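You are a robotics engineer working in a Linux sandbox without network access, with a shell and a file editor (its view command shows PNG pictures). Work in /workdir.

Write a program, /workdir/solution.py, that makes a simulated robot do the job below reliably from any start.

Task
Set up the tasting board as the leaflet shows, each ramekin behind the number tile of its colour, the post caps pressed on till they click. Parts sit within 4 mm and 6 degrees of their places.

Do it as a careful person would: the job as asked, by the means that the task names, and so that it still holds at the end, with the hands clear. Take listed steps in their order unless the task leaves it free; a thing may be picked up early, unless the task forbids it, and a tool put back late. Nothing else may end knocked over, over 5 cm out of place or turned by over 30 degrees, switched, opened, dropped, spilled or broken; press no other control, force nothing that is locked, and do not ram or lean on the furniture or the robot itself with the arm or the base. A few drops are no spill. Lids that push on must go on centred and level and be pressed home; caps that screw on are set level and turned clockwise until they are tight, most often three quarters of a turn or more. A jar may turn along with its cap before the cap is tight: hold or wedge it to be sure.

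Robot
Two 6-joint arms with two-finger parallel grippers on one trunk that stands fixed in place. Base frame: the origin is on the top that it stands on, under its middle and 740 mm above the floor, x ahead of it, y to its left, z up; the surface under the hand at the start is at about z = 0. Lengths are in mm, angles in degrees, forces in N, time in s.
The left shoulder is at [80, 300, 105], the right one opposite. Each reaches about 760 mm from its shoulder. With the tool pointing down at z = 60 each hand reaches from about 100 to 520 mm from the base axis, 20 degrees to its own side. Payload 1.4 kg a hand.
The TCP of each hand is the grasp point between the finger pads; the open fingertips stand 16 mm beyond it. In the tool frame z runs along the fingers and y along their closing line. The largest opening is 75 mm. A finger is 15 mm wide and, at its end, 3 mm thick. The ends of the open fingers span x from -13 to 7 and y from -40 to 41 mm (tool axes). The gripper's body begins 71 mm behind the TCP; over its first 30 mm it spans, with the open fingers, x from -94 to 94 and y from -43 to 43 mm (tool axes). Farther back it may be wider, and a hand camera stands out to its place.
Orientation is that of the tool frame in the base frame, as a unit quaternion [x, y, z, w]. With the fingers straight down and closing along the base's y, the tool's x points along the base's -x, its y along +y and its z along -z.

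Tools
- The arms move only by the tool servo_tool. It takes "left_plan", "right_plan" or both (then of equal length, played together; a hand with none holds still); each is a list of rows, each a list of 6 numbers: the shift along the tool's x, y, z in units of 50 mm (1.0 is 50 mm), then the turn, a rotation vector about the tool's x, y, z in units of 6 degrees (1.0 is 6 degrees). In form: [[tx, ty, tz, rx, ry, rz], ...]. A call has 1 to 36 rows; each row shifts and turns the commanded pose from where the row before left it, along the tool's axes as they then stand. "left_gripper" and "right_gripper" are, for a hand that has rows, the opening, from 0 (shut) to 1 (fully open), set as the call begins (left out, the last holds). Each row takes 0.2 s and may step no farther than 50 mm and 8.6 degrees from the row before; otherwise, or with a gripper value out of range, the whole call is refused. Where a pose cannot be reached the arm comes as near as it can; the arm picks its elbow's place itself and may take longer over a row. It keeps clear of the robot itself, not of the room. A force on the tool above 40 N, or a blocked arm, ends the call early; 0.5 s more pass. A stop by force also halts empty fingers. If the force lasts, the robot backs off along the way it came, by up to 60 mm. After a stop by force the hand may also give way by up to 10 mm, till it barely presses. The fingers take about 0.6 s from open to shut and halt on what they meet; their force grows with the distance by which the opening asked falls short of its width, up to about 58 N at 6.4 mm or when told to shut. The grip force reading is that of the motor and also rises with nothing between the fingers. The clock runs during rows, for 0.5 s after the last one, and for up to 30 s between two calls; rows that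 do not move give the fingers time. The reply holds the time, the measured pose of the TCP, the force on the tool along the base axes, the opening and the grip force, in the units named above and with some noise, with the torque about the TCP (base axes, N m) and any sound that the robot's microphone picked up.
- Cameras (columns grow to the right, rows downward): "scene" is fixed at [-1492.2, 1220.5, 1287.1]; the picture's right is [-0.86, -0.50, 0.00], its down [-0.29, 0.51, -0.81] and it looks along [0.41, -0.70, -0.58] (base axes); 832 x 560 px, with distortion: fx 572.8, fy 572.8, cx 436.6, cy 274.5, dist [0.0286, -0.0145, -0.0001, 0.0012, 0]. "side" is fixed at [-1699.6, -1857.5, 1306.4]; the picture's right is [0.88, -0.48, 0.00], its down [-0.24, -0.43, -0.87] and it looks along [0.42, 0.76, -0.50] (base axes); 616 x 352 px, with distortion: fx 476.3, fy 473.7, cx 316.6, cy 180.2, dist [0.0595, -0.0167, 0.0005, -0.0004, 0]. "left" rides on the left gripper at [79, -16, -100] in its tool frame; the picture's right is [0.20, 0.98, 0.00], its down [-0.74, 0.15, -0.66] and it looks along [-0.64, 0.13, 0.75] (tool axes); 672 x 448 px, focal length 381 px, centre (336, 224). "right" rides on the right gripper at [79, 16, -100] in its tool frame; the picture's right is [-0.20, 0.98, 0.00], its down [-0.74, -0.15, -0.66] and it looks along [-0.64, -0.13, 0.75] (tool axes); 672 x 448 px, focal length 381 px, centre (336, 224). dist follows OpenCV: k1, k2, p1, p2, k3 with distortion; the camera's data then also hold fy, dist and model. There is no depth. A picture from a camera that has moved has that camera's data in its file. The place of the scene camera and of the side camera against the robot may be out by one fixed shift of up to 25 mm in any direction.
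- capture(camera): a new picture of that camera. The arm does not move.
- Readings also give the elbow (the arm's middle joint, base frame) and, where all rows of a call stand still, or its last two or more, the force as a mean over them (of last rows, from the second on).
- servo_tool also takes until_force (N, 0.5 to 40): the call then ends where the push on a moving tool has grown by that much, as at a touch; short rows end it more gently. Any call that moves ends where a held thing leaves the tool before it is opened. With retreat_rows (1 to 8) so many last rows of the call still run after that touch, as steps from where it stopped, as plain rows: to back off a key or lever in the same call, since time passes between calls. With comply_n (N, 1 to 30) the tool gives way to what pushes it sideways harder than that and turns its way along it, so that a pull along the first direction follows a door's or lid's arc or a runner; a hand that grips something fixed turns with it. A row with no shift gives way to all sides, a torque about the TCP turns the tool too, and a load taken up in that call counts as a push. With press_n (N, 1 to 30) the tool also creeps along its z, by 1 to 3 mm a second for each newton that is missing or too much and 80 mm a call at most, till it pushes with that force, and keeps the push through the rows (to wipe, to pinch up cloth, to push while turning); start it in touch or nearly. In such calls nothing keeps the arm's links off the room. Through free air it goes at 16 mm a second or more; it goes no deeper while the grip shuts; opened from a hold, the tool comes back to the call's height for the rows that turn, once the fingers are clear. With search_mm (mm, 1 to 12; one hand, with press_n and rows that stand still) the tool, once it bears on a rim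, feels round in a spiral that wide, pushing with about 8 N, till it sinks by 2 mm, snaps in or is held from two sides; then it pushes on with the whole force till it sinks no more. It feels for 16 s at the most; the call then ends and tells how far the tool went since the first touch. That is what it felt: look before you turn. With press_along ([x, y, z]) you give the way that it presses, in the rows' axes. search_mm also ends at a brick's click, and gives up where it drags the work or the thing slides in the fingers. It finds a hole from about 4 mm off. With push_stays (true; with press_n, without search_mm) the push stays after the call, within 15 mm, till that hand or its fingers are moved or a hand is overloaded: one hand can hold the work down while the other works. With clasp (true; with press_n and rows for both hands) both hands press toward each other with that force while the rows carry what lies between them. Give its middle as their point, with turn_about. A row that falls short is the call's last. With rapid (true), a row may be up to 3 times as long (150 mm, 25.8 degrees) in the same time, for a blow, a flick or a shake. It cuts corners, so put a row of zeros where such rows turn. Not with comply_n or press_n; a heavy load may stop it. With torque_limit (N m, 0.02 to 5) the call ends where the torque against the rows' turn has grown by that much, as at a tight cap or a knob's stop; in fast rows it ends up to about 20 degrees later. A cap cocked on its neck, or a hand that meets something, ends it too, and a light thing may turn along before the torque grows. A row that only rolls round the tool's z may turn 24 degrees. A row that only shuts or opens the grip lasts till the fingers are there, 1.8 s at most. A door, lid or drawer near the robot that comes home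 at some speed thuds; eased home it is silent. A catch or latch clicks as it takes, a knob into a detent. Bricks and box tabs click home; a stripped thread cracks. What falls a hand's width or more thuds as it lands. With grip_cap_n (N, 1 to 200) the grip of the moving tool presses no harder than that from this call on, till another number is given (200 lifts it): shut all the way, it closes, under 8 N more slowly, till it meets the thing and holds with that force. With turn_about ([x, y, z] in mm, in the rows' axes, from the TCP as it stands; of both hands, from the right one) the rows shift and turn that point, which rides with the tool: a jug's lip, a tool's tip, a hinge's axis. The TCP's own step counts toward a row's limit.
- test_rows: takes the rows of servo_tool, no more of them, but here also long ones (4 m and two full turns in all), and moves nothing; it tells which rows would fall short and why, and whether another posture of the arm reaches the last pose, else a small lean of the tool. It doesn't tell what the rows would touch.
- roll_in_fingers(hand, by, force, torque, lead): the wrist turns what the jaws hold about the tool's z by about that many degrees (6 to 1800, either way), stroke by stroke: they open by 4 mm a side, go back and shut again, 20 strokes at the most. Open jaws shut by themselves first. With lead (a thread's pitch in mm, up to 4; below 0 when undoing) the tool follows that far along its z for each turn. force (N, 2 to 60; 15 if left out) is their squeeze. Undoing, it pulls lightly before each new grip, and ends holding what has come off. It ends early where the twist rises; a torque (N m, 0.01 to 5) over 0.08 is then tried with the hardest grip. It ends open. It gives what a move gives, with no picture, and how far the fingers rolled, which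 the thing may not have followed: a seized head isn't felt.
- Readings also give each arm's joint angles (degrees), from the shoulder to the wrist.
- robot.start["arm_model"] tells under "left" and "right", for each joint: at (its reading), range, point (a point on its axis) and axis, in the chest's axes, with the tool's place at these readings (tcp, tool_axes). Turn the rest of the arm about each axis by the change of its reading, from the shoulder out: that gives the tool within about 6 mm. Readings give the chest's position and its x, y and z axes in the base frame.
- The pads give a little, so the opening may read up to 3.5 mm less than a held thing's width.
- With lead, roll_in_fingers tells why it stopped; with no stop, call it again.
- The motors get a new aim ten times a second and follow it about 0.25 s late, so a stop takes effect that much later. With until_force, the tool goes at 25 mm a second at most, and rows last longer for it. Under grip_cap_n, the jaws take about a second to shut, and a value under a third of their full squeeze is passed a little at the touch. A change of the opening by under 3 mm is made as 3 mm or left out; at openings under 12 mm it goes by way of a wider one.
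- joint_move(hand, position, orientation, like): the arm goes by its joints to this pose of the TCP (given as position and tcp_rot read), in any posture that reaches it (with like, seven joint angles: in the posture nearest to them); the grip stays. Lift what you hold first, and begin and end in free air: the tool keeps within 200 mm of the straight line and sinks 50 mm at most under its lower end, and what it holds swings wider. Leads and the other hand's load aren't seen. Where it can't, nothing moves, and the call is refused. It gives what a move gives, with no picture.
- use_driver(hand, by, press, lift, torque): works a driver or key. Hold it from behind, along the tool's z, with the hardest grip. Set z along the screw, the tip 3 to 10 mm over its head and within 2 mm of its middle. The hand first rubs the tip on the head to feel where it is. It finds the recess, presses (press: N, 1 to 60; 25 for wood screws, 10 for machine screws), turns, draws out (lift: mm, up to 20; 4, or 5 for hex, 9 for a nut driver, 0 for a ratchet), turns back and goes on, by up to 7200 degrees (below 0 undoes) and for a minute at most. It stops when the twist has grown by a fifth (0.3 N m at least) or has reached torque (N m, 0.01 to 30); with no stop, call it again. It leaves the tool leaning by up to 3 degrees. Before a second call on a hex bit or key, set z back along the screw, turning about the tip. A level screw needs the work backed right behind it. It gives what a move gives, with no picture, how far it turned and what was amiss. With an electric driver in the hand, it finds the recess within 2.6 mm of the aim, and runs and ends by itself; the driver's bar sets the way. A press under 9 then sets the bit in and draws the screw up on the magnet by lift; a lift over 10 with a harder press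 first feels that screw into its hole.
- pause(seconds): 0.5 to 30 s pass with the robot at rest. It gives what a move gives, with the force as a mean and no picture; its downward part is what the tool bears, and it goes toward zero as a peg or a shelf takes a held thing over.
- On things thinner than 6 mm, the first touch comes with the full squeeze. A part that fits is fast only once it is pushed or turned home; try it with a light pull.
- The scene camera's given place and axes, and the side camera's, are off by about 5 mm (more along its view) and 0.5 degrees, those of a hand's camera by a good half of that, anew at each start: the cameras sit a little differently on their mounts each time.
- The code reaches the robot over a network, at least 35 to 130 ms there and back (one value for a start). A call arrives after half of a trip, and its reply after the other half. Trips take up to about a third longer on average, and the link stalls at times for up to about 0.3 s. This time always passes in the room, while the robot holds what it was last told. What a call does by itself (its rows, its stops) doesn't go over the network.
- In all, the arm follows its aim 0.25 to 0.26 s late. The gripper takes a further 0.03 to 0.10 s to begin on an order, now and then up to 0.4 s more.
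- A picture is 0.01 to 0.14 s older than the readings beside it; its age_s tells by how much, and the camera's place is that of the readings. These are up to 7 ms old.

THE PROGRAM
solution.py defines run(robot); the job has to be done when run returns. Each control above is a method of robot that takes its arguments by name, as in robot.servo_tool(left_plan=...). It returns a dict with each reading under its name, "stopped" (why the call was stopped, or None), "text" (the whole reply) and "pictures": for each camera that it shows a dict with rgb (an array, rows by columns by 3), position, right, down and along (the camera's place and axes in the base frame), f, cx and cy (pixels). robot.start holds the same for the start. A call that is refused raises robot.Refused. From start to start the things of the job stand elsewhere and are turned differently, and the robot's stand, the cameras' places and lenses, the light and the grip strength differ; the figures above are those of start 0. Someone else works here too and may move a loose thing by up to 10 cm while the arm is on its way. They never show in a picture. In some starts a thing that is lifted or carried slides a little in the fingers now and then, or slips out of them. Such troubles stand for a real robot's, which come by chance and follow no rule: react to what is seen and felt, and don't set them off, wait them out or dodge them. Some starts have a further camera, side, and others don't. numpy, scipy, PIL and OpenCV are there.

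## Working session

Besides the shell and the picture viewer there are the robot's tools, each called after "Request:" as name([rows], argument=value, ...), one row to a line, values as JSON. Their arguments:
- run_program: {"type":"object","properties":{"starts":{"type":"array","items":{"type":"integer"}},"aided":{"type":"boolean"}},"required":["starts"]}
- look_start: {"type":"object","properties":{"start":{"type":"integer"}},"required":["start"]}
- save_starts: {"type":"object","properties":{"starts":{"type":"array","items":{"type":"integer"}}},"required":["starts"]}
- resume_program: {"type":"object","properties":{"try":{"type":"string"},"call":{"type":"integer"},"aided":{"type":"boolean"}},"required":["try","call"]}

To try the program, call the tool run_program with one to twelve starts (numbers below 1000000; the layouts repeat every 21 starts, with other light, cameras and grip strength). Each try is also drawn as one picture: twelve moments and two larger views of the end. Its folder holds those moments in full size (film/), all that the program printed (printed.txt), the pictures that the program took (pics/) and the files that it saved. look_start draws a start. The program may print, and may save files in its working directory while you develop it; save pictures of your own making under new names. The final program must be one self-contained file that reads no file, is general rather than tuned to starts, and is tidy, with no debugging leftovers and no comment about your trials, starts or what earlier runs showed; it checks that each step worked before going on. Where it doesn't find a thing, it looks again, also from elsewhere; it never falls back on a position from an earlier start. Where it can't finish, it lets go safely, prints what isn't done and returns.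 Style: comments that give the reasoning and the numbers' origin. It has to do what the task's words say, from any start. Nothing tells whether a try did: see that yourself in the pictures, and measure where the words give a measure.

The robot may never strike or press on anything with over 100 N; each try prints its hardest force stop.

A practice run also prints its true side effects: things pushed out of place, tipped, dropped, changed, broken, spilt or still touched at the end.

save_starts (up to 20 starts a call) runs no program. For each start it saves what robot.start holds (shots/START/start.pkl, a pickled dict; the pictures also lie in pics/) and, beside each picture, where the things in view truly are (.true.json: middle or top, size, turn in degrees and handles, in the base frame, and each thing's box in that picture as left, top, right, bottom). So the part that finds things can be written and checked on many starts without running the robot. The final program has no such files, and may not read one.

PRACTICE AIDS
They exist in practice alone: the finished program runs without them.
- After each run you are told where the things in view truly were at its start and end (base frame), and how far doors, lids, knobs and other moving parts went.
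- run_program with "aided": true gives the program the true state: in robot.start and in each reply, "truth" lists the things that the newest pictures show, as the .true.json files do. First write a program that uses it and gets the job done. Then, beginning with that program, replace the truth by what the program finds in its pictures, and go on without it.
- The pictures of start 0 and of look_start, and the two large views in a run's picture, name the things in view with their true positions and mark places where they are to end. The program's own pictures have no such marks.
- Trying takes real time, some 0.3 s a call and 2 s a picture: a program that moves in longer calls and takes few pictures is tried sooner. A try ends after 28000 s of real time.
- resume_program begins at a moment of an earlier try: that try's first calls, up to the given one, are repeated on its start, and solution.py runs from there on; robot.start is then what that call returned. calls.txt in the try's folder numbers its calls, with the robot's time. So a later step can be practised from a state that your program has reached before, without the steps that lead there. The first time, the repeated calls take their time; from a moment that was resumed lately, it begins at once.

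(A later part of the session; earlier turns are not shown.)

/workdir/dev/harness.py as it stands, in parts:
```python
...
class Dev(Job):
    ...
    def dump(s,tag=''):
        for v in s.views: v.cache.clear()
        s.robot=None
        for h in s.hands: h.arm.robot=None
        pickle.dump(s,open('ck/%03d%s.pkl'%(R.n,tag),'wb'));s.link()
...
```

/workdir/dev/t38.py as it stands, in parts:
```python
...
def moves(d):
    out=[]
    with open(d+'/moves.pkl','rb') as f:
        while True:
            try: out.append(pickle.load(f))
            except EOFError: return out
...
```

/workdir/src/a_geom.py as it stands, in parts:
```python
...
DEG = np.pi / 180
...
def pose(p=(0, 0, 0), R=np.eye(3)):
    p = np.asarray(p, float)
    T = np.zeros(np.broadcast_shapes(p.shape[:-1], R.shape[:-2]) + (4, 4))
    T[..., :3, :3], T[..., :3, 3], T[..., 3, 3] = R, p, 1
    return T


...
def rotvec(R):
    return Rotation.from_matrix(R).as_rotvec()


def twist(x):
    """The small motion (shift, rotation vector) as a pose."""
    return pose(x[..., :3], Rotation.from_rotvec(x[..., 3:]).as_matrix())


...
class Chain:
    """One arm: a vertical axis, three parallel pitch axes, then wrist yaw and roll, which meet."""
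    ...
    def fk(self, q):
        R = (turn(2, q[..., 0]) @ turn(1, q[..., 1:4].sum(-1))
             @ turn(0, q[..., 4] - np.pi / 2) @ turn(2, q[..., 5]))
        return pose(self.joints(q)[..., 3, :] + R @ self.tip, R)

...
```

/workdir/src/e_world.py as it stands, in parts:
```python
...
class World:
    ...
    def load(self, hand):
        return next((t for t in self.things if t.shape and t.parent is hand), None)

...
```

```bash
cd /workdir; cat src/e_world.py
```

```text
from d_sight import *
from b_arm import Arm
from copy import copy


# ---------------------------------------------------------------- knowing where everything is

# The leaflet's print and a ramekin's lip have lines close together, which are easily mixed up.
TRUST = {"leaflet": 0.02, "ramekin": 0.3}


def doubt(shift, tilt, spin, lift=None):
    """Covariance of a pose from standard deviations: sideways and upward in mm, turns in degrees."""
    return np.diag(np.square([shift, shift, shift if lift is None else lift, tilt * DEG, tilt * DEG, spin * DEG]))


def carried(spread, T):
    """A covariance as it is seen from the pose T."""
    return adjoint(inv(T)) @ spread @ adjoint(inv(T)).T


class Thing:
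    """Something with a pose T relative to its parent (None for the table), refined by the filter."""

    def __init__(self, kind, T, parent=None):
        self.kind, self.T, self.parent, self.shape = kind, T, parent, SHAPES.get(kind)
        self.slots, self.colour, self.lost, self.gauged = None, None, False, False
        self.seat, self.misses = None, 0  # its final place once it is there; looks in a row that missed it

    def line(self):
        """The thing itself and all that it rests on or hangs from."""
        return [self] + (self.parent.line() if isinstance(self.parent, Thing) else [])


class Hand:
    """The true pose of a tool: its joint readings plus errors that the filter learns. Each joint
    has an offset, a sag per N m of load, some backlash, and a remainder that changes as it moves;
    and the arm's foot, its parent, may sit a little shifted and tilted."""

    kind = "hand"
    SIGMAS = np.array([[0.6, 1.2, 1.5, 3.0, 1.6, 2.2], [0.08] * 6, [0.1] * 6, [0.08] * 6]) * DEG

    def __init__(self, world, arm):
        self.world, self.arm, self.name, self.chain = world, arm, arm.hand, arm.chain
        self.q, self.play, self.width = arm.q.copy(), np.zeros(6), arm.width
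        self.now = self.factors(self.q)
        self.slots = world.grow(np.diag(self.SIGMAS.ravel() ** 2))
        world.errors[self.slots[12:18]] = -0.1 * DEG  # a link lags behind its motor
        foot = adjoint(pose(self.chain.base))
        self.parent = world.add(Thing("foot", np.eye(4)), foot @ doubt(12, 0.9, 0.1, 7) @ foot.T)

    def factors(self, q):
        load = self.chain.weight(q) - [0, 5, 5, 0, 0, 0]  # the usual load is part of the offset
        return np.array([np.ones(6), load, self.play, np.ones(6)])

    def error(self, factors):
        return (self.world.errors[self.slots].reshape(4, 6) * factors).sum(0)

    def true(self):
        return self.q + self.error(self.now)

    def readings(self, path):
        """What the joints will read as they truly go through path."""
        out, at, play = [], self.true(), self.play
        for q in path:
            factors = self.factors(q - self.error(self.now))
            play = factors[2] = np.where(np.abs(q - at) > 0.02 * DEG, np.sign(q - at), play)
            out.append(np.where(np.abs(q - at) > 1e-6, q - self.error(factors), out[-1] if out else self.q))
            at = q
        return out

    def room(self, q):
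        return self.chain.room(q - self.error(self.now))

    def fk(self, q):
        return self.parent.T @ self.chain.fk(q)

    def ik(self, T):
        return self.chain.ik(inv(self.parent.T) @ T)


class Eye:
    """A camera where it was for one picture: its hand as it then stood, and its mount."""

    kind = "eye"
    T = property(lambda self: self.camera.T)

    def __init__(self, hand, remainder):
        self.camera, self.slots, self.parent = hand.camera, hand.camera.slots, copy(hand)
        self.parent.slots = np.append(hand.slots[:18], remainder)


class World:
    """One Kalman filter over both arms' errors, both cameras' mounts and the poses of all things."""

    def __init__(self, arms, start):
        self.P, self.errors, self.things, self.hands = np.zeros((0, 0)), np.zeros(0), [], {}
        self.rng = np.random.default_rng(1)
        self.turf = []  # the corners of things where they were found
        self.remainders = [self.grow(np.zeros((6, 6))) for _ in range(24)]  # of the latest views
        for name, arm in arms.items():
            hand = self.hands[name] = Hand(self, arm)
            mount = inv(arm.chain.fk(arm.q)) @ View(start["pictures"][name], name).told
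            hand.camera = self.add(Thing("camera", mount, hand), doubt(2.0, 0.25, 0.25, 3.2))
            # Whatever the errors are, the fingertips lie within some millimetres of their reading.
            self.measure(None, hand, arm.chain.fk(arm.q), np.diag([4.0 ** -2] * 3 + [0] * 3))

    def grow(self, spread):
        n, k = len(self.P), len(spread)
        self.P = np.block([[self.P, np.zeros((n, k))], [np.zeros((k, n)), spread]])
        self.errors = np.append(self.errors, np.zeros(k))
        return np.arange(n, n + k)

    def add(self, thing, spread):
        thing.slots = self.grow(spread)
        self.things.append(thing)
        return thing

    def reset(self, thing, spread):
        self.P[thing.slots], self.P[:, thing.slots] = 0, 0
        self.loosen(thing, spread)

    def loosen(self, thing, spread):
        self.P[np.ix_(thing.slots, thing.slots)] += spread

    def save(self):
        return self.P.copy(), self.errors.copy(), [(t, t.T) for t in self.things]

    def restore(self, saved):
        self.P, self.errors = saved[0].copy(), saved[1].copy()
        for thing, T in saved[2]:
            thing.T = T

    def all(self, kind):
        return [t for t in self.things if t.kind == kind]

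    def where(self, thing):
        if thing is None:
            return np.eye(4)
        return thing.fk(thing.true()) if thing.kind == "hand" else self.where(thing.parent) @ thing.T

    def sensitivity(self, thing):
        """How the thing moves about the base's origin with each of the filter's unknowns."""
        if thing is None:
            return np.zeros((6, len(self.P)))
        S = self.sensitivity(thing.parent)
        if thing.kind == "hand":
            screws = adjoint(thing.parent.T) @ thing.chain.screws(thing.true())
            S[:, thing.slots] = np.tile(screws, 4) * thing.now.ravel()
        else:
            S[:, thing.slots] = adjoint(self.where(thing))
        return S

    def between(self, frame, thing):
        """The thing's pose in that frame, and how it moves, in its own axes, with the unknowns."""
        T = self.where(thing)
        return inv(self.where(frame)) @ T, adjoint(inv(T)) @ (self.sensitivity(thing) - self.sensitivity(frame))

    def attach(self, thing, parent):
        """From now on the thing moves with that parent; where it is, and how surely, stays."""
        thing.T, H = self.between(parent, thing)
        thing.parent = parent
        self.P[thing.slots] = H @ self.P
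        self.P[:, thing.slots] = self.P @ H.T

    def measure(self, frame, thing, T, information, pull=np.zeros(6)):
        """Takes in that the thing was found at T in that frame."""
        total = np.zeros(len(self.P))
        for _ in range(3):
            expected, H = self.between(frame, thing)
            gain = self.P @ H.T @ np.linalg.inv(information @ H @ self.P @ H.T + np.eye(6))
            change = gain @ (information @ (offset(expected, T) + H @ total) + pull) - total
            self.errors += change
            for other in self.things:
                other.T = other.T @ twist(change[other.slots])
            total += change
            if np.abs(change).max() < 0.3:
                break
        self.P -= gain @ information @ (H @ self.P)
        self.P = (self.P + self.P.T) / 2

    def moved(self, hand, q):
        """New joint readings: backlash follows the motion, and the remainder is partly forgotten."""
        step = q - hand.q
        hand.play = (hand.play + step / (0.15 * DEG)).clip(-1, 1)
        keep = np.exp(-np.abs(step) / (8 * DEG) - np.abs(step).max() / (30 * DEG) - 0.02)
        slots = hand.slots[18:]
        self.errors[slots] *= keep
        self.P[slots] *= keep[:, None]
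        self.P[:, slots] *= keep
        self.P[slots, slots] += (1 - keep ** 2) * Hand.SIGMAS[3] ** 2
        hand.q, hand.now = q.copy(), hand.factors(q)

    def placed(self, without=()):
        return [(t, t.shape, self.where(t)) for t in self.things
                if t.shape and t not in without and not any(u.lost for u in t.line())]

    def load(self, hand):
        return next((t for t in self.things if t.shape and t.parent is hand), None)

    def other(self, hand):
        return next(h for h in self.hands.values() if h is not hand)

    def body(self, hand, q=None, width=None):
        """The shapes of a hand and its arm, at true joint angles q; the upper arm comes last."""
        q = hand.true() if q is None else q
        T, half = hand.fk(q), (hand.width if width is None else width) / 2
        return ([(hand, shapes[side], T @ pose(np.multiply.outer(half, [0, side, 0]))) for shapes in (FINGERS, SLIDES) for side in (-1, 1)]
                + [(hand, PALM, T), (hand.camera, CAMERA, T @ hand.camera.T)]
                + [(hand.parent, shape, hand.parent.T @ U) for shape, U in zip(LINKS, hand.chain.links(q))][::-1])

    def register(self, view):
        """Gives a new view a place of its own in the filter, so that it can be used later on."""
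        hand = self.hands[view.hand]
        own, now = self.remainders.pop(0), hand.slots[18:]
        self.remainders.append(own)
        self.errors[own], self.P[own] = self.errors[now], self.P[now]
        self.P[:, own] = self.P[:, now]
        view.eye = Eye(hand, own)
        back = inv(self.where(view.eye))
        view.hands = [(owner, shape, back @ T) for h in self.hands.values() for owner, shape, T in self.body(h)
                      if owner not in (hand.camera, hand.parent)]
        return view

    def shake(self, view):
        """Allows that the arm was bent by half a degree more at each joint when it took the view."""
        slots = np.append(view.eye.parent.slots[18:], self.hands[view.hand].slots[18:])
        self.P[np.ix_(slots, slots)] += np.tile(np.eye(6), (2, 2)) * (0.5 * DEG) ** 2

    def see_fingers(self, view):
        """The fingers show where the camera really sits on its hand."""
        hand = self.hands[view.hand]
        both = Shape([Piece(p.corners + [0, side * hand.width / 2, 0]) for side in (-1, 1) for p in FINGERS[side].pieces])
        T, H = self.between(hand.camera, hand)
        others = Solids([item for item in view.hands if item[1] in SLIDES.values()])
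        match = Match(view, both, T, H @ self.P @ H.T + doubt(0.3, 0.1, 0.1), others).run(self.rng)
        if match.share > 0.5:
            self.measure(hand.camera, hand, match.T, match.information / 2, match.pull / 2)
        return match

    def expect(self, view, thing, spread=0):
        """Readies a search for the thing in the view, where and as widely as the filter expects it."""
        T, H = self.between(view.eye, thing)
        back = inv(self.where(view.eye))
        others = Solids([(owner, shape, back @ U) for owner, shape, U in self.placed([thing])] + view.hands)
        return Match(view, thing.shape, T, H @ self.P @ H.T + spread, others)

    def accept(self, thing, match):
        trust = TRUST.get(thing.kind, 1)
        self.measure(match.view.eye, thing, match.T, trust * match.information, trust * match.pull)

    def confirm(self, thing, views, most=5):
        """Fits the thing in the views that show most of it. Returns the marks found and sought."""
        counts = [self.expect(view, thing).count for view in views]
        found = sought = 0
        for k in np.argsort(counts)[::-1][:most]:
            match = self.expect(views[k], thing).run(self.rng)
            if match.count >= 20:
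                found, sought = found + match.found, sought + match.sought
                if match.share > 0.5 and match.surprise < 25:
                    self.accept(thing, match)
        return found, sought

    def sweep(self, shape, views, low, high, yaws, rests=(np.eye(4),), count=4):
        """The likeliest poses of a shape anywhere between the corners low and high, turned anyhow
        within yaws: a coarse grid first, then ever finer tries round the best. If it has several
        ways to rest, it may also lie at any slant and height between them."""
        step, backs = 8, [inv(self.where(view.eye)) for view in views]
        taken, fallen, arm = Solids(self.placed()), len(rests) > 1, shape.radius
        spin = np.arange(*yaws, min(0.4, 1.4 * step / arm)) if yaws[1] > yaws[0] else np.array(yaws[:1])
        blocks = np.stack(np.meshgrid(*[np.arange(a + 28, b + 32, 8 * step) for a, b in zip(low, high)], [0]), -1)
        T = (pose(blocks.reshape(-1, 1, 1, 3), turn(2, spin[:, None])) @ rests).reshape(-1, 4, 4)
        shifts = np.stack(np.meshgrid(*[np.arange(-3.5, 4) * step] * 2, [0]), -1).reshape(-1, 3)
        freedom = np.array([1, 1, fallen, fallen / arm, fallen / arm, (len(spin) > 1) / arm])
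        for reach, keep, apart in [(12, 96, 12), (7, 56, 7)] + [(5, 40, 7)] * fallen + [(4, count, 1.2 * min(25, arm))]:
            score, worth = 0, 1
            for view, back in zip(views, backs):
                more = view.evidence(shape, back @ T, shifts @ back[:3, :3].T, reach)
                score, worth = score + more[0], worth + more[1]
            best = np.argsort(-(score / np.sqrt(worth)[:, None]).ravel())[:20000]
            T = shifted(T[best // len(shifts)], shifts[best % len(shifts)])
            middles = T[:, :3] @ np.append(shape.centre, 1)
            spots = np.hstack([middles, 0.7 * arm * T[:, :3, :3].reshape(-1, 9)])
            peaks, free = [], (taken.gap(middles) > 0).all(0)
            while free.any() and len(peaks) < keep * (1 + fallen):
                peaks.append(free.argmax())
                free &= np.linalg.norm(spots - spots[peaks[-1]], axis=1) > apart
            found, about = T[peaks], pose(middles[peaks, None])
            jitter = twist(self.rng.standard_normal((40 + 60 * fallen, 6)) * freedom * reach / 3)
            T, shifts = (about @ jitter @ inv(about) @ found[:, None]).reshape(-1, 4, 4), np.zeros((1, 3))
        return list(found)

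    def choose(self, thing, places, spread, views):
        """Tries the thing at each of the places, give or take spread (in level axes), and leaves it
        at the one that the views bear out best. Returns the marks found and sought there."""
        before, results = self.save(), []
        for T in places:
            self.restore(before)
            thing.T = T
            self.reset(thing, carried(spread, pose(R=T[:3, :3])))
            found, sought = self.confirm(thing, views)
            results.append((found - 0.42 * sought, found, sought, self.save()))
        best = max(results, key=lambda result: result[0])
        self.restore(best[3])
        return best[1:3]
```

View /workdir/runs/023_start41/ov/448.jpg

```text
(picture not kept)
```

```bash
cd /workdir; awk '$1>=440 && $1<=450' runs/023_start41/log.txt | cut -c1-210; awk '$1>=381 && $1<=390' runs/023_start38/log.txt | cut -c1-210; cat > dev/t56.py <<'E'
import pickle,sys,numpy as np
np.set_printoptions(precision=2,suppress=True,linewidth=200)
f=open('/workdir/runs/%s/moves.pkl'%sys.argv[1],'rb');D=np.pi/180
while 1:
    try: m=pickle.load(f)
    except EOFError: break
    if int(sys.argv[2])<=m['n']<=int(sys.argv[3]) and m['sent']:
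        print(m['n'],m['hand'][0],m['action'],'aim-q0',(m['aim0']-m['q0'])/D,'end aim-q',(m['sent'][-1][-1]-m['q'])/D,'dq',(m['q']-m['q0'])/D,'L',m['learnt'][:,1:4].ravel()/D)
E
python3 dev/t56.py 023_start41 430 450
```

```text
440     LOOK l rail:65/72 spoon:47/64 spoonS:26/28 post:26/27 postS:18/22 spoon:10/11! cap:36/42 E[-0.59 0.29 18.03 | 0.53 0.03 -0.00] sig[0.25 0.2  0.18]
440   peck right cap at[156.  52.  86.] 10
441     r follow n1 dq[0.   2.11 0.   0.   0.   0.  ] err[ 0.01  0.31 -0.35  0.11  0.1   0.04] F [-9 -3  3] E[-0.14 0.76 1.46 | -1.51 0.80 0.00]
441   peck -> True
442   r follow n1 dq[ 0.03 -2.05  3.97 -3.66  0.2  -0.04] err[ 0.13  0.17 -1.    0.34  0.01 -0.39] F [10  3  3] E[0.47 2.83 2.78 | 0.38 -0.34 0.00]
443   r push 4 dq[-0.16  0.19  0.05  0.15  0.01 -0.07] F [-5  0  9] E[1.21 1.55 0.90 | 0.02 -0.23 -0.00]
443   press right cap at[156.  52.  86.]
444     TEXT None ['heard: snap']
444     r push 9 dq[-0.01  0.33 -0.24  0.32 -0.01 -0.06] F [-5 -1 14] E[1.20 1.18 -0.50 | -0.33 -0.10 0.00]
445     r ease  F [-7 -2 -4] E[1.90 2.22 2.86 | 0.07 -0.17 0.00]
446     r ease  F [-10  -2  -6] E[2.09 2.45 5.68 | 0.13 -0.10 -0.00]
447   r ease  F [-11  -2  -6] E[1.95 2.37 9.24 | 0.10 -0.08 0.00]
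448   LOOK r rail:97/99~ board:50/52~(s15) spoonS:49/51 post:30/48 postS:18/21 spoon:17/18 ramekin2:18/24 cap:17/24 E[1.16 1.42 8.20 | -0.90 0.06 -0.00] sig[0.6  0.27 0.37]
448   TROUBLE the cap doesn't go all the way down
448 MISHAP the cap doesn't go all the way down
449 r grip (0, 60) -> 19.4 F [-12  -2  -5] 
449 unload right cap
450   r follow n1 dq[-0.01  0.24 -3.45  3.21 -0.   -0.01] err[-0.26  2.51 -2.68  1.   -0.58  0.05] F [-13   0  -8] 
381   l follow n1 dq[ 0.    0.    0.   -0.35 -0.2   0.03] err[ 0.03  0.01 -0.02  0.21  0.03  0.08] F [ 0  1 -2] E[-0.75 0.29 15.47 | 0.16 0.06 -0.00]
381   peck left cap at[156.  52.  86.] 10
382     l follow n1 dq[0.   1.32 0.   0.   0.   0.  ] err[-0.13  0.07 -0.02  0.1  -0.1   0.04] F [-7  5  0] E[-0.81 -0.94 1.44 | -0.32 1.42 -0.00]
382   peck -> True
383   l follow n1 dq[ 0.13 -1.59  4.15 -4.06  0.33 -0.08] err[ 0.5   0.74 -1.79  0.38  0.46 -0.11] F [ 10 -10   2] E[2.97 5.18 3.08 | -0.10 -0.78 -0.00]
384   l push 4 dq[-0.22 -0.23  0.78 -0.23 -0.37  0.18] F [-7  5  5] E[1.81 3.39 0.64 | 0.12 -0.36 0.00]
384   press left cap at[156.  52.  86.]
385     l push 9 dq[-0.01  0.24 -0.17  0.27 -0.22  0.18] F [-9  6  9] E[1.38 4.05 -1.21 | 0.29 -0.02 -0.00]
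386     TEXT None ['heard: snap']
386     l push 14 dq[-0.02  0.35 -0.43  0.93 -0.03  0.09] F [-9  6 15] E[-0.49 3.23 -3.89 | 0.04 0.76 -0.00]
387     l ease  F [-10   8  -5] E[2.80 1.13 1.31 | -0.44 -0.23 0.00]
388     l ease  F [-12  10  -6] E[3.46 -0.04 5.37 | -0.53 -0.39 0.00]
389   l ease  F [-13  10  -6] E[3.45 -0.59 10.83 | -0.62 -0.51 0.00]
390   LOOK l rail:87/88~ spoon:69/79~ post:51/79 spoonS:43/49 cap:25/29 E[1.23 2.30 7.00 | -1.76 -0.10 -0.00] sig[0.58 0.56 0.3 ]
390   TROUBLE the cap doesn't go all the way down
390 MISHAP the cap doesn't go all the way down
430 r grip aim-q0 [-0.34  2.39 -3.67  0.71  0.22 -0.01] end aim-q [-0.4   2.39 -3.67  0.7   0.21  0.01] dq [ 0.06 -0.    0.    0.01  0.01 -0.02] L [ 1.35 -2.99  0.37  1.84 -2.47  0.43]
431 r follow aim-q0 [-0.4   2.39 -3.67  0.7   0.21  0.01] end aim-q [-0.45 -1.   -2.58  0.51 -0.68  0.02] dq [-0.32  0.   -3.73  3.76 -0.27 -0.01] L [ 1.35 -2.99  0.37  1.84 -2.47  0.43]
432 r ease aim-q0 [-0.45 -1.   -2.58  0.51 -0.68  0.02] end aim-q [-0.5   1.53 -2.79  0.48 -0.03  0.05] dq [ 0.14  0.07  0.06 -0.08  0.22  0.03] L [ 1.35 -2.99  0.37  1.84 -2.47  0.43]
433 r follow aim-q0 [-0.5   1.53 -2.79  0.48 -0.03  0.05] end aim-q [ 0.39  0.45 -0.63 -1.    0.2   0.65] dq [-56.58 -20.72  14.1    7.91   1.05  -0.69] L [ 1.35 -2.99  0.37  1.84 -2.47  0.43]
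435 r follow aim-q0 [ 0.39  0.45 -0.63 -1.    0.2   0.65] end aim-q [ 0.27  0.42 -0.51 -0.92  0.1   0.61] dq [ 0.47 -1.49  3.72 -3.79 -0.07  0.6 ] L [ 0.89 -2.99 -0.19  1.84 -1.63  0.43]
436 r follow aim-q0 [ 0.27  0.42 -0.51 -0.92  0.1   0.61] end aim-q [ 0.27  0.4  -0.46 -1.55  0.3   0.77] dq [ 0.    0.02 -0.05  2.14 -1.41 -1.12] L [ 0.51 -2.99 -0.61  1.84 -0.91  0.43]
437 r follow aim-q0 [ 0.27  0.4  -0.46 -1.55  0.3   0.77] end aim-q [ 0.25  0.38 -0.44 -0.8   0.14  0.69] dq [ 0.02  0.02 -0.02 -1.16 -0.11 -1.11] L [ 0.51 -2.99 -0.61  1.84 -0.91 -0.52]
439 l follow aim-q0 [-0.02 -0.63 -0.32  0.08 -0.3  -0.39] end aim-q [ 0.25 -0.62  0.26 -0.2  -0.52 -0.16] dq [-73.94  39.43 -34.67 -32.96  -6.73  11.15] L [-0.51 -0.47 -0.01 -0.42 -0.29  0.27]
441 r follow aim-q0 [ 0.25  0.35 -0.39 -0.83  0.14  0.69] end aim-q [ 0.24  3.28 -0.04 -0.94  0.04  0.65] dq [ 0.01  2.42 -0.35  0.11  0.1   0.04] L [ 0.51 -2.99 -0.76  1.84 -0.91 -0.52]
442 r follow aim-q0 [ 0.24  3.28 -0.04 -0.94  0.04  0.65] end aim-q [ 0.61 -1.39  1.14 -2.4   1.32  0.09] dq [ 0.15 -1.88  2.97 -3.32  0.22 -0.43] L [ 0.51 -2.99 -0.76  1.84 -0.91 -0.52]
443 r push aim-q0 [ 0.61 -1.39  1.14 -2.4   1.32  0.09] end aim-q [0.17 4.6  0.97 0.46 0.31 0.63] dq [-0.16  0.19  0.05  0.15  0.01 -0.07] L [ 0.51 -2.99 -0.76  1.84 -0.91 -0.52]
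444 r push aim-q0 [0.17 4.6  0.97 0.46 0.31 0.63] end aim-q [0.03 5.97 2.35 1.76 0.48 0.59] dq [-0.01  0.33 -0.24  0.32 -0.01 -0.06] L [ 0.51 -2.99 -0.76  1.84 -0.91 -0.52]
445 r ease aim-q0 [0.03 5.97 2.35 1.76 0.48 0.59] end aim-q [ 0.09  1.31 -1.5  -0.83  0.29  0.54] dq [-0.08 -0.14 -0.45  0.19 -0.11  0.03] L [ 0.51 -2.99 -0.76  1.84 -0.91 -0.52]
446 r ease aim-q0 [ 0.09  1.31 -1.5  -0.83  0.29  0.54] end aim-q [ 0.07  1.12 -1.24 -1.27  0.29  0.54] dq [-0.06  0.05 -0.71  0.63 -0.1   0.03] L [ 0.51 -2.99 -0.76  1.84 -0.91 -0.52]
447 r ease aim-q0 [ 0.07  1.12 -1.24 -1.27  0.29  0.54] end aim-q [-0.    1.13 -1.07 -1.52  0.19  0.56] dq [ 0.01  0.04 -0.88  0.88 -0.    0.  ] L [ 0.51 -2.99 -0.76  1.84 -0.91 -0.52]
449 r grip aim-q0 [-0.    1.13 -1.07 -1.52  0.19  0.56] end aim-q [ 0.    1.14 -1.05 -1.52  0.19  0.56] dq [-0.   -0.01 -0.02 -0.    0.   -0.  ] L [ 0.51 -2.99 -0.76  1.84 -0.91 -0.52]
450 r follow aim-q0 [ 0.    1.14 -1.05 -1.52  0.19  0.56] end aim-q [-0.46  1.07 -1.37 -0.23  0.78  0.52] dq [-0.27  2.75 -6.13  4.22 -0.59  0.04] L [ 0.51 -2.99 -0.76  1.84 -0.91 -0.52]
```

```bash
cd /workdir; cat > dev/t57.py <<'E'
import pickle,sys,numpy as np,glob
np.set_printoptions(precision=1,suppress=True,linewidth=200)
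D=np.pi/180
for d in sorted(glob.glob('/workdir/runs/%s*'%sys.argv[1])):
    f=open(d+'/moves.pkl','rb');st={'left':0,'right':0};out=''
    while 1:
        try: m=pickle.load(f)
        except EOFError: break
        b=m['learnt'].mean(0)/D;big=np.abs(b[:3]).max()
        if big>1.0 and not st[m['hand']]: st[m['hand']]=big;out+=' %s%d'%(m['hand'][0],m['n'])
        elif st[m['hand']] and big<0.6: out+=' %s-end%d(%.1f)'%(m['hand'][0],m['n'],st[m['hand']]);st[m['hand']]=0
        elif st[m['hand']]: st[m['hand']]=max(st[m['hand']],big)
    print(d[-11:],out,st)
E
python3 dev/t57.py 023; python3 dev/t57.py 020
```

```text
023_start21  r287 l791 {'left': np.float64(1.0719781037975549), 'right': np.float64(5.292526551239742)}
023_start31  r551 {'left': 0, 'right': np.float64(3.8913739740460236)}
023_start33  r326 {'left': 0, 'right': np.float64(1.9075377498069208)}
023_start34  l244 r560 {'left': np.float64(1.5607682490066004), 'right': np.float64(1.3735190113978217)}
023_start35  l310 {'left': np.float64(1.5978494165776373), 'right': 0}
023_start36  l547 r669 r-end747(1.0) {'left': np.float64(1.1997710003183106), 'right': 0}
023_start37  r453 r-end478(1.1) {'left': 0, 'right': 0}
023_start38  l218 {'left': np.float64(3.8194570268606056), 'right': 0}
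023_start39  l230 l-end235(1.0) {'left': 0, 'right': 0}
023_start40  r474 r-end621(1.9) {'left': 0, 'right': 0}
023_start41  r283 l366 l-end385(1.1) l528 l-end561(1.2) l664 {'left': np.float64(1.5025179862062663), 'right': np.float64(2.7337047513017425)}
/020_start0  l230 r359 r-end406(1.5) r411 r-end431(1.1) l-end458(2.0) r477 {'left': 0, 'right': np.float64(1.8992804825962206)}
/020_start1  {'left': 0, 'right': 0}
020_start10  r235 r-end251(1.3) r280 r-end353(1.2) r357 r-end451(1.7) r536 r-end563(1.3) r609 l631 {'left': np.float64(1.0842504907477772), 'right': np.float64(1.4477144143097038)}
020_start11  l437 l-end461(1.0) {'left': 0, 'right': 0}
/020_start2  r453 {'left': 0, 'right': np.float64(1.4196731409581886)}
/020_start3  {'left': 0, 'right': 0}
/020_start4  l118 l-end139(1.2) l296 l-end306(1.2) l368 l-end403(1.3) l410 l-end457(1.0) l481 {'left': np.float64(1.392607323626943), 'right': 0}
/020_start5  r277 r-end349(1.4) r417 r-end451(1.1) {'left': 0, 'right': 0}
/020_start6  l142 l-end204(1.3) l262 {'left': np.float64(1.9732966096185942), 'right': 0}
/020_start7  {'left': 0, 'right': 0}
/020_start8  l790 {'left': np.float64(1.0794911558926863), 'right': 0}
/020_start9  r564 {'left': 0, 'right': np.float64(3.293789681308654)}
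```

```bash
cd /workdir; cat > dev/t58.py <<'E'
import pickle,sys,numpy as np,glob
sys.path[:0]=['/workdir/dev','/workdir/src']
from a_geom import *
np.set_printoptions(precision=1,suppress=True,linewidth=200)
D=np.pi/180
d='/workdir/runs/'+sys.argv[1];hand=sys.argv[2]
start=pickle.load(open(d+'/rec.pkl','rb'))[2];ch=Chain(start,hand)
f=open(d+'/moves.pkl','rb');last=None
while 1:
    try: m=pickle.load(f)
    except EOFError: break
    if m['hand']!=hand or not m['sent']: continue
    if m['action']=='follow' and m['k'].get('free',True) and (np.abs(m['q']-m['q0'])>2*D).sum()>3 and int(sys.argv[3])<=m['n']<=int(sys.argv[4]):
        a=m['sent'][-1][-1];A=ch.fk(a);Q=ch.fk(m['q'])
        print(m['n'],'aim-q',(a-m['q'])/D,'base shift',A[:3,3]-Q[:3,3],'rot',rotvec(A[:3,:3]@Q[:3,:3].T)/D,'at',Q[:3,3].round())
E
python3 dev/t58.py 023_start21 right 0 820; sed -n 60,181p src/a_geom.py
```

```text
19 aim-q [ 0.1 -0.2 -0.3  0.  -0.1 -0. ] base shift [0.1 0.7 2.4] rot [ 0.3 -0.4  0.1] at [ 300. -199.  198.]
21 aim-q [ 0.1 -0.3 -0.1 -0.1  0.1 -0.1] base shift [0. 0. 2.] rot [ 0.2 -0.4  0.1] at [ 301. -120.  189.]
23 aim-q [ 0.3 -0.3 -0.1 -0.1  0.  -0.2] base shift [-0.5  1.   1.5] rot [ 0.3 -0.4  0.6] at [ 230. -131.  169.]
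25 aim-q [-0.2  0.2 -0.1 -0.8 -0.  -0.2] base shift [4.2 0.6 0. ] rot [ 0.2 -0.7 -0. ] at [ 201. -261.  171.]
27 aim-q [-0.4  0.3 -0.5 -0.2 -0.2 -0.5] base shift [ 2.1 -2.5  1.1] rot [-0.1 -0.4  0.1] at [ 251. -379.  180.]
29 aim-q [-0.4 -0.6  0.5 -0.2 -0.3 -0.2] base shift [-1.3 -0.8  0.3] rot [ 0.2 -0.4 -0.1] at [ 293. -308.  202.]
89 aim-q [ 0.  -1.   0.2 -0.1  0.6  0.2] base shift [ 1.  -1.   6.8] rot [ 0.7 -0.6 -0.6] at [278. 122.  89.]
91 aim-q [ 0.7 -0.6  0.2 -0.2  0.2  0.3] base shift [-3.6  4.7  3.9] rot [ 0.2 -0.3  0.3] at [472.  18.  83.]
127 aim-q [ 0.  -0.2 -0.3  0.6  0.3  0.2] base shift [-2.2 -0.6  2. ] rot [-0.2  0.1 -0.3] at [ 304. -302.  192.]
171 aim-q [ 0.3 -0.8 -0.5  1.   0.2  0.2] base shift [-2.8  1.7  8. ] rot [ 0.1 -0.4  0.1] at [ 502. -178.  122.]
183 aim-q [-0.1 -1.  -0.2 -0.2 -0.1 -0.1] base shift [1.9 0.4 9.9] rot [ 0.6 -1.3  0. ] at [ 520. -110.   91.]
251 aim-q [ 0.   0.2 -1.8  1.4  0.  -0.1] base shift [1.1 0.4 6.8] rot [ 0.  -0.2  0.1] at [ 431. -179.  121.]
261 aim-q [-0.  -0.5 -0.5  0.1  0.2 -0.4] base shift [ 2.7 -0.9  4.8] rot [-0.3 -0.9  0.3] at [ 369. -279.   63.]
271 aim-q [ 0.7  0.3 -1.8  1.   0.6  0.6] base shift [2.  1.2 6.9] rot [-0.5 -0.4 -0.1] at [ 289. -370.  191.]
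287 aim-q [ 0.3  0.3 -1.   1.6  0.9  0.1] base shift [-1.1 -1.3 -0.6] rot [-1.2  0.4 -0.3] at [388.  59. 120.]
305 aim-q [ 0.4 -0.2 -0.7  0.1  0.5  0.5] base shift [1.4 0.6 4.3] rot [-0.3 -0.8 -0.2] at [ 299. -304.  194.]
350 aim-q [-0.2 -0.4 -0.6  1.2  0.4 -0.4] base shift [ 0.2 -2.9  4.3] rot [-0.4 -0.2 -0.2] at [518.  29. 130.]
369 aim-q [-0.2 -0.4 -0.1  1.  -0.2 -0.6] base shift [ 1.  -3.1  2.5] rot [-0.5 -0.2  0.4] at [223. 266.  74.]
380 aim-q [ 0.5  0.  -1.4  0.6  0.2 -0. ] base shift [1.5 4.5 8.1] rot [ 0.2 -0.8  0.4] at [ 519. -118.  138.]
403 aim-q [ 0.  -0.4 -1.4  0.9  0.2  0.2] base shift [ 2.2  0.4 10.4] rot [ 0.2 -1.  -0.2] at [ 492. -287.  149.]
405 aim-q [ 0.4  0.2 -1.4  0.8 -0.  -0.5] base shift [1.7 3.2 6.4] rot [-0.3 -0.4  0.7] at [ 505. -241.  183.]
407 aim-q [ 0.4  0.6 -1.4  1.4  0.5  0. ] base shift [-0.1  1.5  2.4] rot [-0.5  0.6  0.1] at [ 464. -290.  195.]
409 aim-q [ 0.1 -0.1 -2.2  1.5  0.  -0.2] base shift [ 2.5  0.9 11.6] rot [-0.1 -0.8  0.3] at [ 436. -297.  150.]
411 aim-q [ 0.4  0.1 -1.5  0.5  0.6  0.2] base shift [ 3.1 -0.7  7. ] rot [-0.7 -0.5 -0.1] at [ 419. -393.  168.]
414 aim-q [ 0.4 -0.3 -1.2  0.7 -0.3 -0.2] base shift [2.8 3.  8.4] rot [-0.2 -0.9  0.7] at [ 436. -386.  133.]
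422 aim-q [-0.3 -0.3 -1.4  0.9  0.  -0.3] base shift [ 0.5 -2.9  9.7] rot [ 0.2 -0.7 -0.1] at [505. -64. 232.]
546 aim-q [ 0.6  2.6 -4.5  2.5  0.2 -0. ] base shift [3.2 7.5 1.9] rot [-0.5  0.5  0.5] at [503. -78. 231.]
598 aim-q [ 0.8  1.2 -3.2  1.8  0.3 -0.3] base shift [4.3 6.5 7. ] rot [-0.3 -0.5  0.8] at [ 508. -150.  135.]
600 aim-q [ 1.2 -0.4 -2.2  2.   0.7  0.3] base shift [ 1.3  7.2 12. ] rot [-0.5 -0.2  0.6] at [ 475. -366.  167.]
604 aim-q [ 1.  -0.4 -2.2  1.2  0.6  0.1] base shift [ 5.2  4.7 13.6] rot [-0.8 -1.2  0.5] at [ 488. -350.  132.]
613 aim-q [ 0.4  1.9 -6.   2.8  0.  -0.4] base shift [ 2.6  6.9 16.9] rot [ 0.6 -1.   0.6] at [489.   5. 226.]
650 aim-q [ 0.9  1.7 -4.2  1.7  0.3  0.5] base shift [2.5 7.4 6.5] rot [-0.1 -0.5  0.6] at [425. -58. 183.]
652 aim-q [ 1.5 -0.2 -1.8  1.2  0.8  0.4] base shift [ 3.3  9.3 10.4] rot [-0.4 -0.5  0.6] at [ 522. -337.  174.]
656 aim-q [ 1.1  0.5 -3.1  1.8  0.3  0.3] base shift [ 7.5  6.9 12.9] rot [-0.1 -0.7  0.7] at [ 537. -319.  139.]
665 aim-q [-0.1  1.7 -6.   2.3 -0.3 -0.3] base shift [ 4.8  5.1 19.5] rot [ 1.4 -1.1  0.2] at [471.  82. 230.]
692 aim-q [-0.3  2.3 -3.9  2.3 -0.2 -0.4] base shift [6.1 3.7 0.7] rot [-0.8  0.4  0. ] at [451.  86. 205.]
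696 aim-q [ 0.8  2.2 -3.6  1.5  0.3  0. ] base shift [7.6 2.8 7.9] rot [-0.2  0.1  0.7] at [ 301. -305.  198.]
711 aim-q [-0.1  2.4 -5.   2.3 -0.1 -0.8] base shift [8.  3.4 7.5] rot [-0.1 -0.7  0.5] at [478. -18. 187.]
735 aim-q [ 1.3  1.2 -4.5  2.1  0.7 -0.1] base shift [10.6  7.9 15.6] rot [-0.6 -1.1  0.7] at [ 568. -307.  168.]
747 aim-q [-0.4  1.2 -5.3  2.6 -0.3 -0.5] base shift [ 4.3  0.5 18. ] rot [ 0.8 -0.9  0.1] at [476.  86. 233.]
772 aim-q [-0.1  2.7 -4.3  2.8 -0.2 -0.3] base shift [ 5.1  5.2 -2.8] rot [-1.3  0.8  0.2] at [459.  84. 209.]
774 aim-q [ 0.4  2.4 -5.6  3.2  0.2 -0.3] base shift [2.7 5.9 7.8] rot [-0.1 -0.3  0.6] at [416.  25. 152.]
796 aim-q [-0.1  2.5 -5.5  3.   0.1 -0.4] base shift [5.9 9.1 7.7] rot [-0.2 -0.1  0.4] at [231.  58.  78.]
807 aim-q [ 0.4  2.  -4.6  3.   0.1 -0.4] base shift [3.5 5.4 6.1] rot [-0.3  0.3  0.8] at [407. -74.  82.]
813 aim-q [ 0.5  2.8 -6.3  3.9  0.4 -0.2] base shift [4.1 4.6 7.3] rot [-0.5  0.1  0.7] at [ 466. -137.  112.]
815 aim-q [ 0.5  3.  -5.7  2.8  0.6  0.3] base shift [6.9 8.1 9.5] rot [-0.4 -0.3  0.1] at [298. -88. 175.]
817 aim-q [-0.   1.  -5.6  2.2  0.1 -0.6] base shift [11.4 11.3 17.2] rot [ 1.6 -1.6  0.6] at [347. -67.  71.]
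819 aim-q [-0.   0.5 -3.9  2.   0.  -0.2] base shift [10.5  7.9 16.2] rot [ 0.7 -1.1  0.1] at [ 329. -144.   45.]
    step = inv(A) @ B
    return np.concatenate([step[..., :3, 3], rotvec(step[..., :3, :3])], -1)


def adjoint(T):
    """Carries a small motion from the frame T to the frame that T is given in."""
    A = np.zeros((6, 6))
    A[:3, :3] = A[3:, 3:] = T[:3, :3]
    A[:3, 3:] = np.cross(T[:3, 3], T[:3, :3].T).T
    return A


def unit(v):
    v = np.asarray(v, float)
    return v / np.maximum(np.linalg.norm(v, axis=-1, keepdims=True), 1e-9)


def heading(T):
    return np.arctan2(T[1, 0], T[0, 0])


def pointing(yaw, pitch, roll=0.0):
    """Tool axes: fingers down, then tipped forward by pitch and swung to the bearing yaw."""
    return turn(2, yaw) @ turn(1, np.pi - np.asarray(pitch)) @ turn(2, roll)


class Chain:
    """One arm: a vertical axis, three parallel pitch axes, then wrist yaw and roll, which meet."""

    USED = [0, 1, 3, 4, 5, 6]  # the third of the seven readings is a dummy

    def __init__(self, start, hand):
        model = start["arm_model"][hand]
        chest = np.array(start["chest position"])
        self.mirrored = model["axis"][0][2] < 0
        at, point = self.angles(model["at"]), np.array(model["point"])[self.USED] + chest
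        self.limits = np.radians(model["range"])[self.USED].clip(-120 * DEG, None)
        self.base = point[0] * [1, 1, 0]
        point = (point - self.base) @ turn(2, at[0])
        self.shoulder = point[1] * [1, 0, 1]
        upper, fore = point[2] - point[1], point[3] - point[2]
        link = turn(1, at[1:4].sum())[:, 2]
        self.lengths = np.array([np.linalg.norm(upper), np.linalg.norm(fore), (point[4] - point[3]) @ link])
        self.bend = np.arctan2(fore[0], fore[2]) - at[1] - at[2]
        self.limits[2, 0] = 12 * DEG - self.bend  # short of a straight elbow, which could flip
        self.tip = np.zeros(3)
        wrist = self.fk(at)
        self.tip = apply(inv(wrist), np.array(model["tcp"]) + chest)

    def angles(self, readings):
        """Joint readings in radians. One arm counts swing, wrist yaw and roll the other way round."""
        q = np.radians(readings)[self.USED]
        return q * [-1, 1, 1, 1, -1, -1] + [0, 0, 0, 0, np.pi, 0] if self.mirrored else q

    def fit(self, T, readings):
        """The joint angles that agree best with the tool's pose as read, which scatters by 0.12 mm
        and 0.05 degrees, and with the joints' readings, which are rounded to 0.1 degrees."""
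        q = self.angles(readings)
        noise = np.repeat([0.12, 0.05 * DEG], 3)
        A = adjoint(inv(T)) @ self.screws(q) / noise[:, None]
        return q + np.linalg.solve(A.T @ A + np.eye(6) / (0.04 * DEG) ** 2, A.T @ (offset(self.fk(q), T) / noise))

    def joints(self, q):
        """Shoulder, elbow, wrist pitch axis and wrist centre."""
        angle = np.cumsum(q[..., 1:4], -1) + [0, self.bend, 0]
        links = np.stack([np.sin(angle), 0 * angle, np.cos(angle)], -1) * self.lengths[:, None]
        links = np.concatenate([0 * links[..., :1, :], links], -2)
        return self.base + (self.shoulder + np.cumsum(links, -2)) @ turn(2, -q[..., 0])

    def links(self, q):
        """The frames of upper arm, forearm and wrist link, each with z along the link."""
        angle = np.cumsum(q[..., 1:4], -1) + [0, self.bend, 0]
        return np.moveaxis(pose(self.joints(q)[..., :3, :], turn(2, q[..., :1]) @ turn(1, angle)), -3, 0)

    def fk(self, q):
        R = (turn(2, q[..., 0]) @ turn(1, q[..., 1:4].sum(-1))
             @ turn(0, q[..., 4] - np.pi / 2) @ turn(2, q[..., 5]))
        return pose(self.joints(q)[..., 3, :] + R @ self.tip, R)

    def ik(self, T):
        """Joint angles with the elbow up; NaN beyond the arm's length."""
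        R = T[..., :3, :3]
        w = T[..., :3, 3] - R @ self.tip - self.base
        swing = np.arctan2(w[..., 1], w[..., 0])
        M = turn(2, -swing) @ R
        pitch = np.arctan2(M[..., 0, 2], M[..., 2, 2]) % (2 * np.pi)
        a, b, c = self.lengths
        r = np.hypot(w[..., 0], w[..., 1]) - c * np.sin(pitch) - self.shoulder[0]
        z = w[..., 2] - c * np.cos(pitch) - self.shoulder[2]
        cos = (r * r + z * z - a * a - b * b) / (2 * a * b)
        elbow = np.arccos(np.where(np.abs(cos) < 1, cos, np.nan))
        lean = np.arctan2(r, z) - np.arctan2(b * np.sin(elbow), a + b * np.cos(elbow))
        return np.stack([swing, lean, elbow - self.bend, pitch - lean - elbow + self.bend,
                         np.pi / 2 - np.arcsin(np.clip(M[..., 1, 2], -1, 1)),
                         np.arctan2(M[..., 1, 0], M[..., 1, 1])], -1)

    def screws(self, q):
        """The motion about the base's origin that one radian of each joint gives (6 x 6)."""
        swing = turn(2, q[0])
        link = swing @ turn(1, q[1:4].sum())
        axes = np.array([[0, 0, 1], swing[:, 1], swing[:, 1], swing[:, 1], link[:, 0],
                         link @ turn(0, q[4] - np.pi / 2)[:, 2]])
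        points = np.vstack([self.base, self.joints(q)[[0, 1, 2, 3, 3]]])
        return np.vstack([np.cross(points, axes).T, axes.T])

    def jacobian(self, q, point):
        """How a point that rides with the hand moves with each joint (3 x 6)."""
        S = self.screws(q)
        return S[:3] + np.cross(S[3:].T, point).T

    def room(self, q):
        """Degrees left to the nearest joint limit; negative where the pose is out of reach."""
        gap = np.minimum(q - self.limits[:, 0], self.limits[:, 1] - q).min(-1) / DEG
        return np.nan_to_num(gap, nan=-90)

    def weight(self, q):
        """Rough gravity torque on each joint in N m, from point masses of 1.3 to 0.4 kg."""
        j = self.joints(q)
        centres = [(j[0] + j[1]) / 2, (j[1] + j[2]) / 2, (j[2] + j[3]) / 2, j[3],
                   apply(self.fk(q), [-44, 0, -100])]
        return -sum(self.jacobian(q, c)[2] * (np.arange(6) <= i + 1) * kg * 9.81e-3
                    for i, (c, kg) in enumerate(zip(centres, (1.3, 1.0, 0.45, 0.4, 0.7))))
```

```bash
cd /workdir; cat > dev/t59.py <<'E'
import pickle,sys,numpy as np,glob
out={}
for d in sorted(glob.glob('/workdir/runs/023*')):
    f=open(d+'/rec.pkl','rb');L=[]
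    while 1:
        try: n,k,r=pickle.load(f)
        except EOFError: break
        if isinstance(r,dict): r={u:v for u,v in r.items() if u not in('pictures','truth')}
        L.append((n,k,r))
    out[d[-2:]]=L
pickle.dump(out,open('/workdir/data/rec023.pkl','wb'))
L=out['21'];print(L[430][1]);print(L[430][2]['text']);print(L[430][2].keys())
import collections,re
C=collections.Counter()
for L in out.values():
    for n,k,r in L:
        if n=='servo_tool' and isinstance(r,dict):
            for l in r['text'].split('\n'):
                if not l.startswith(('t:','left_','right_','chest')): C[re.sub(r'-?[\d.]+','#',l)[:200]]+=1
for k,v in C.most_common(20): print(v,k)
E
python3 dev/t59.py
```

```text
{'right_plan': [[0.06346701009648996, -0.08408357973975569, -0.011558340932662645, 0.1781037867039636, 0.11300927486245825, -0.1559883704976759], [0.01891061357856415, -0.031006780827584634, -0.0031778425678766096, 0.05773437736816393, 0.033165743849674995, -0.09436840044416622], [0.0, 0.0, 0.0, 0.0, 0.0, 0.0], [0.0, 0.0, 0.0, 0.0, 0.0, 0.0], [-0.08332895998017306, 0.11392645317440837, 0.011049172343784903, -0.2454166616583856, -0.14279295451806595, 0.2174746192428315]]}
t: 834.8
left_position: [481.7, 60.1, 179.6]
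left_tcp_rot: [0.626, 0.701, -0.185, 0.287]
left_ft_force: [-2.0, 0.3, -1.7]
left_ft_torque: [-0.04, 0.01, 0.02]
left_gripper_width: 35.6
left_finger_force: 0.0
left_joint angles: [23.4, 30.4, 0.0, 57.9, 64.0, 59.9, -52.6]
left_elbow: [201.1, 239.2, 333.0]
right_position: [507.7, -72.5, 228.6]
right_tcp_rot: [-0.054, 0.905, 0.029, 0.42]
right_ft_force: [-1.2, -0.1, -2.5]
right_ft_torque: [-0.02, -0.06, -0.03]
right_gripper_width: 23.0
right_finger_force: 17.3
right_joint angles: [31.5, 20.8, 0.0, 67.4, 44.7, 108.2, 16.7]
right_elbow: [157.0, -240.7, 352.1]
right joints allow a turn about the tool's z of: [100.0, -140.0]
chest position: [0.0, -0.0, 105.0]
chest axes: [[1.0, 0.0, 0.0], [0.0, 1.0, 0.0], [0.0, 0.0, 1.0]]
dict_keys(['stopped', 'text', 't', 'left_position', 'left_tcp_rot', 'left_ft_force', 'left_ft_torque', 'left_gripper_width', 'left_finger_force', 'left_joint angles', 'left_elbow', 'right_position', 'right_tcp_rot', 'right_ft_force', 'right_ft_torque', 'right_gripper_width', 'right_finger_force', 'right_joint angles', 'right_elbow', "right joints allow a turn about the tool's z of", 'chest position', 'chest axes'])
3338 right joints allow a turn about the tool's z of: [#, #]
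2994 left joints allow a turn about the tool's z of: [#, #]
22 heard: snap
11 left hand out of reach, approached as far as the arm can: row # (row #: the arm would meet the other arm; short by # mm and # degrees)
11 left hand out of reach, approached as far as the arm can: row # (row #: the arm would meet the robot's body; short by # mm and # degrees)
9 right hand out of reach, approached as far as the arm can: row # (row #: the arm would meet the robot's body; short by # mm and # degrees)
1 stopped in row # (right hand): the held thing left the tool; the commanded pose is now the measured one
1 stopped in row # (left hand): the held thing left the tool; the commanded pose is now the measured one
1 heard: thud
1 heard: thud, thud
1 right hand out of reach, approached as far as the arm can: row # (row #: the arm would meet the other arm; short by # mm and # degrees)
1 heard: pop, thud, thud, thud, thud
1 heard: pop
```

```bash
cd /workdir; cat > dev/t60.py <<'E'
import pickle,sys,numpy as np
sys.path[:0]=['/workdir/dev','/workdir/src']
from a_geom import *
np.set_printoptions(precision=1,suppress=True,linewidth=200)
out=pickle.load(open('/workdir/data/rec023.pkl','rb'))
S=np.repeat([50,6*DEG],3)
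def P(r,h): return pose(r[h+'_position'],Rotation.from_quat(r[h+'_tcp_rot']).as_matrix())
H={'exact':lambda x:twist(x*S),'r2':lambda x:twist(x.round(2)*S),'r3':lambda x:twist(x.round(3)*S),
 'dead.01':lambda x:twist(x*S*(np.abs(x).max(1,keepdims=True)>.01)),'f16':lambda x:twist(x.astype(np.float16)*S)}
for name,fn in H.items():
  res=[]
  for s,L in out.items():
    for h in('left','right'):
        C=P(L[0][2],h);E=[]
        for n,k,r in L[1:]:
            if n!='servo_tool' or not isinstance(r,dict): continue
            if r['stopped'] or h+' hand out of reach' in r['text']: break
            if h+'_plan' in k:
                x=np.array(k[h+'_plan'])
                for M in fn(x): C=C@M
                if np.abs(x[:,:3]).sum()>2: E.append((C-P(r,h))[:3,3])
        res.append(np.linalg.norm(np.mean(E[-6:],0)-[0,0,2.5]))
  print(name,np.array(res),np.mean(res))
E
python3 dev/t60.py
```

```text
exact [ 3.7 13.4  2.1  6.8  6.1  9.   2.5  1.   2.5  1.   1.7  6.8  1.9  1.8  3.2  3.6  3.   1.9  1.7  3.8  1.5 12.1] 4.14880017203151
r2 [17.7 60.3 14.6 23.5 10.7 11.3  2.4 13.9  5.6  1.7 19.9 23.3 10.8 38.2  9.7  5.7 25.5 17.2 25.2 38.5 17.4 65.7] 20.84951095796836
r3 [ 4.1 14.2  5.2  8.2  6.9  8.9  2.5  1.3  3.7  0.9  1.2  7.1  2.2  1.9  4.6  4.1  2.4  1.7  1.2  5.6  3.2 11.7] 4.668857698480981
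dead.01 [ 3.7 13.4  2.1  7.3  6.1  9.   2.5  1.   2.5  1.   1.8  6.8  2.   1.9  2.9  3.6  3.   1.9  1.8  3.8  1.5 12.1] 4.178096361863933
f16 [ 3.7 13.4  2.2  6.8  6.   9.   2.4  1.1  2.6  1.   1.9  6.8  1.8  1.8  3.3  3.8  2.8  1.9  1.6  3.7  1.7 12.1] 4.158789364290715
```

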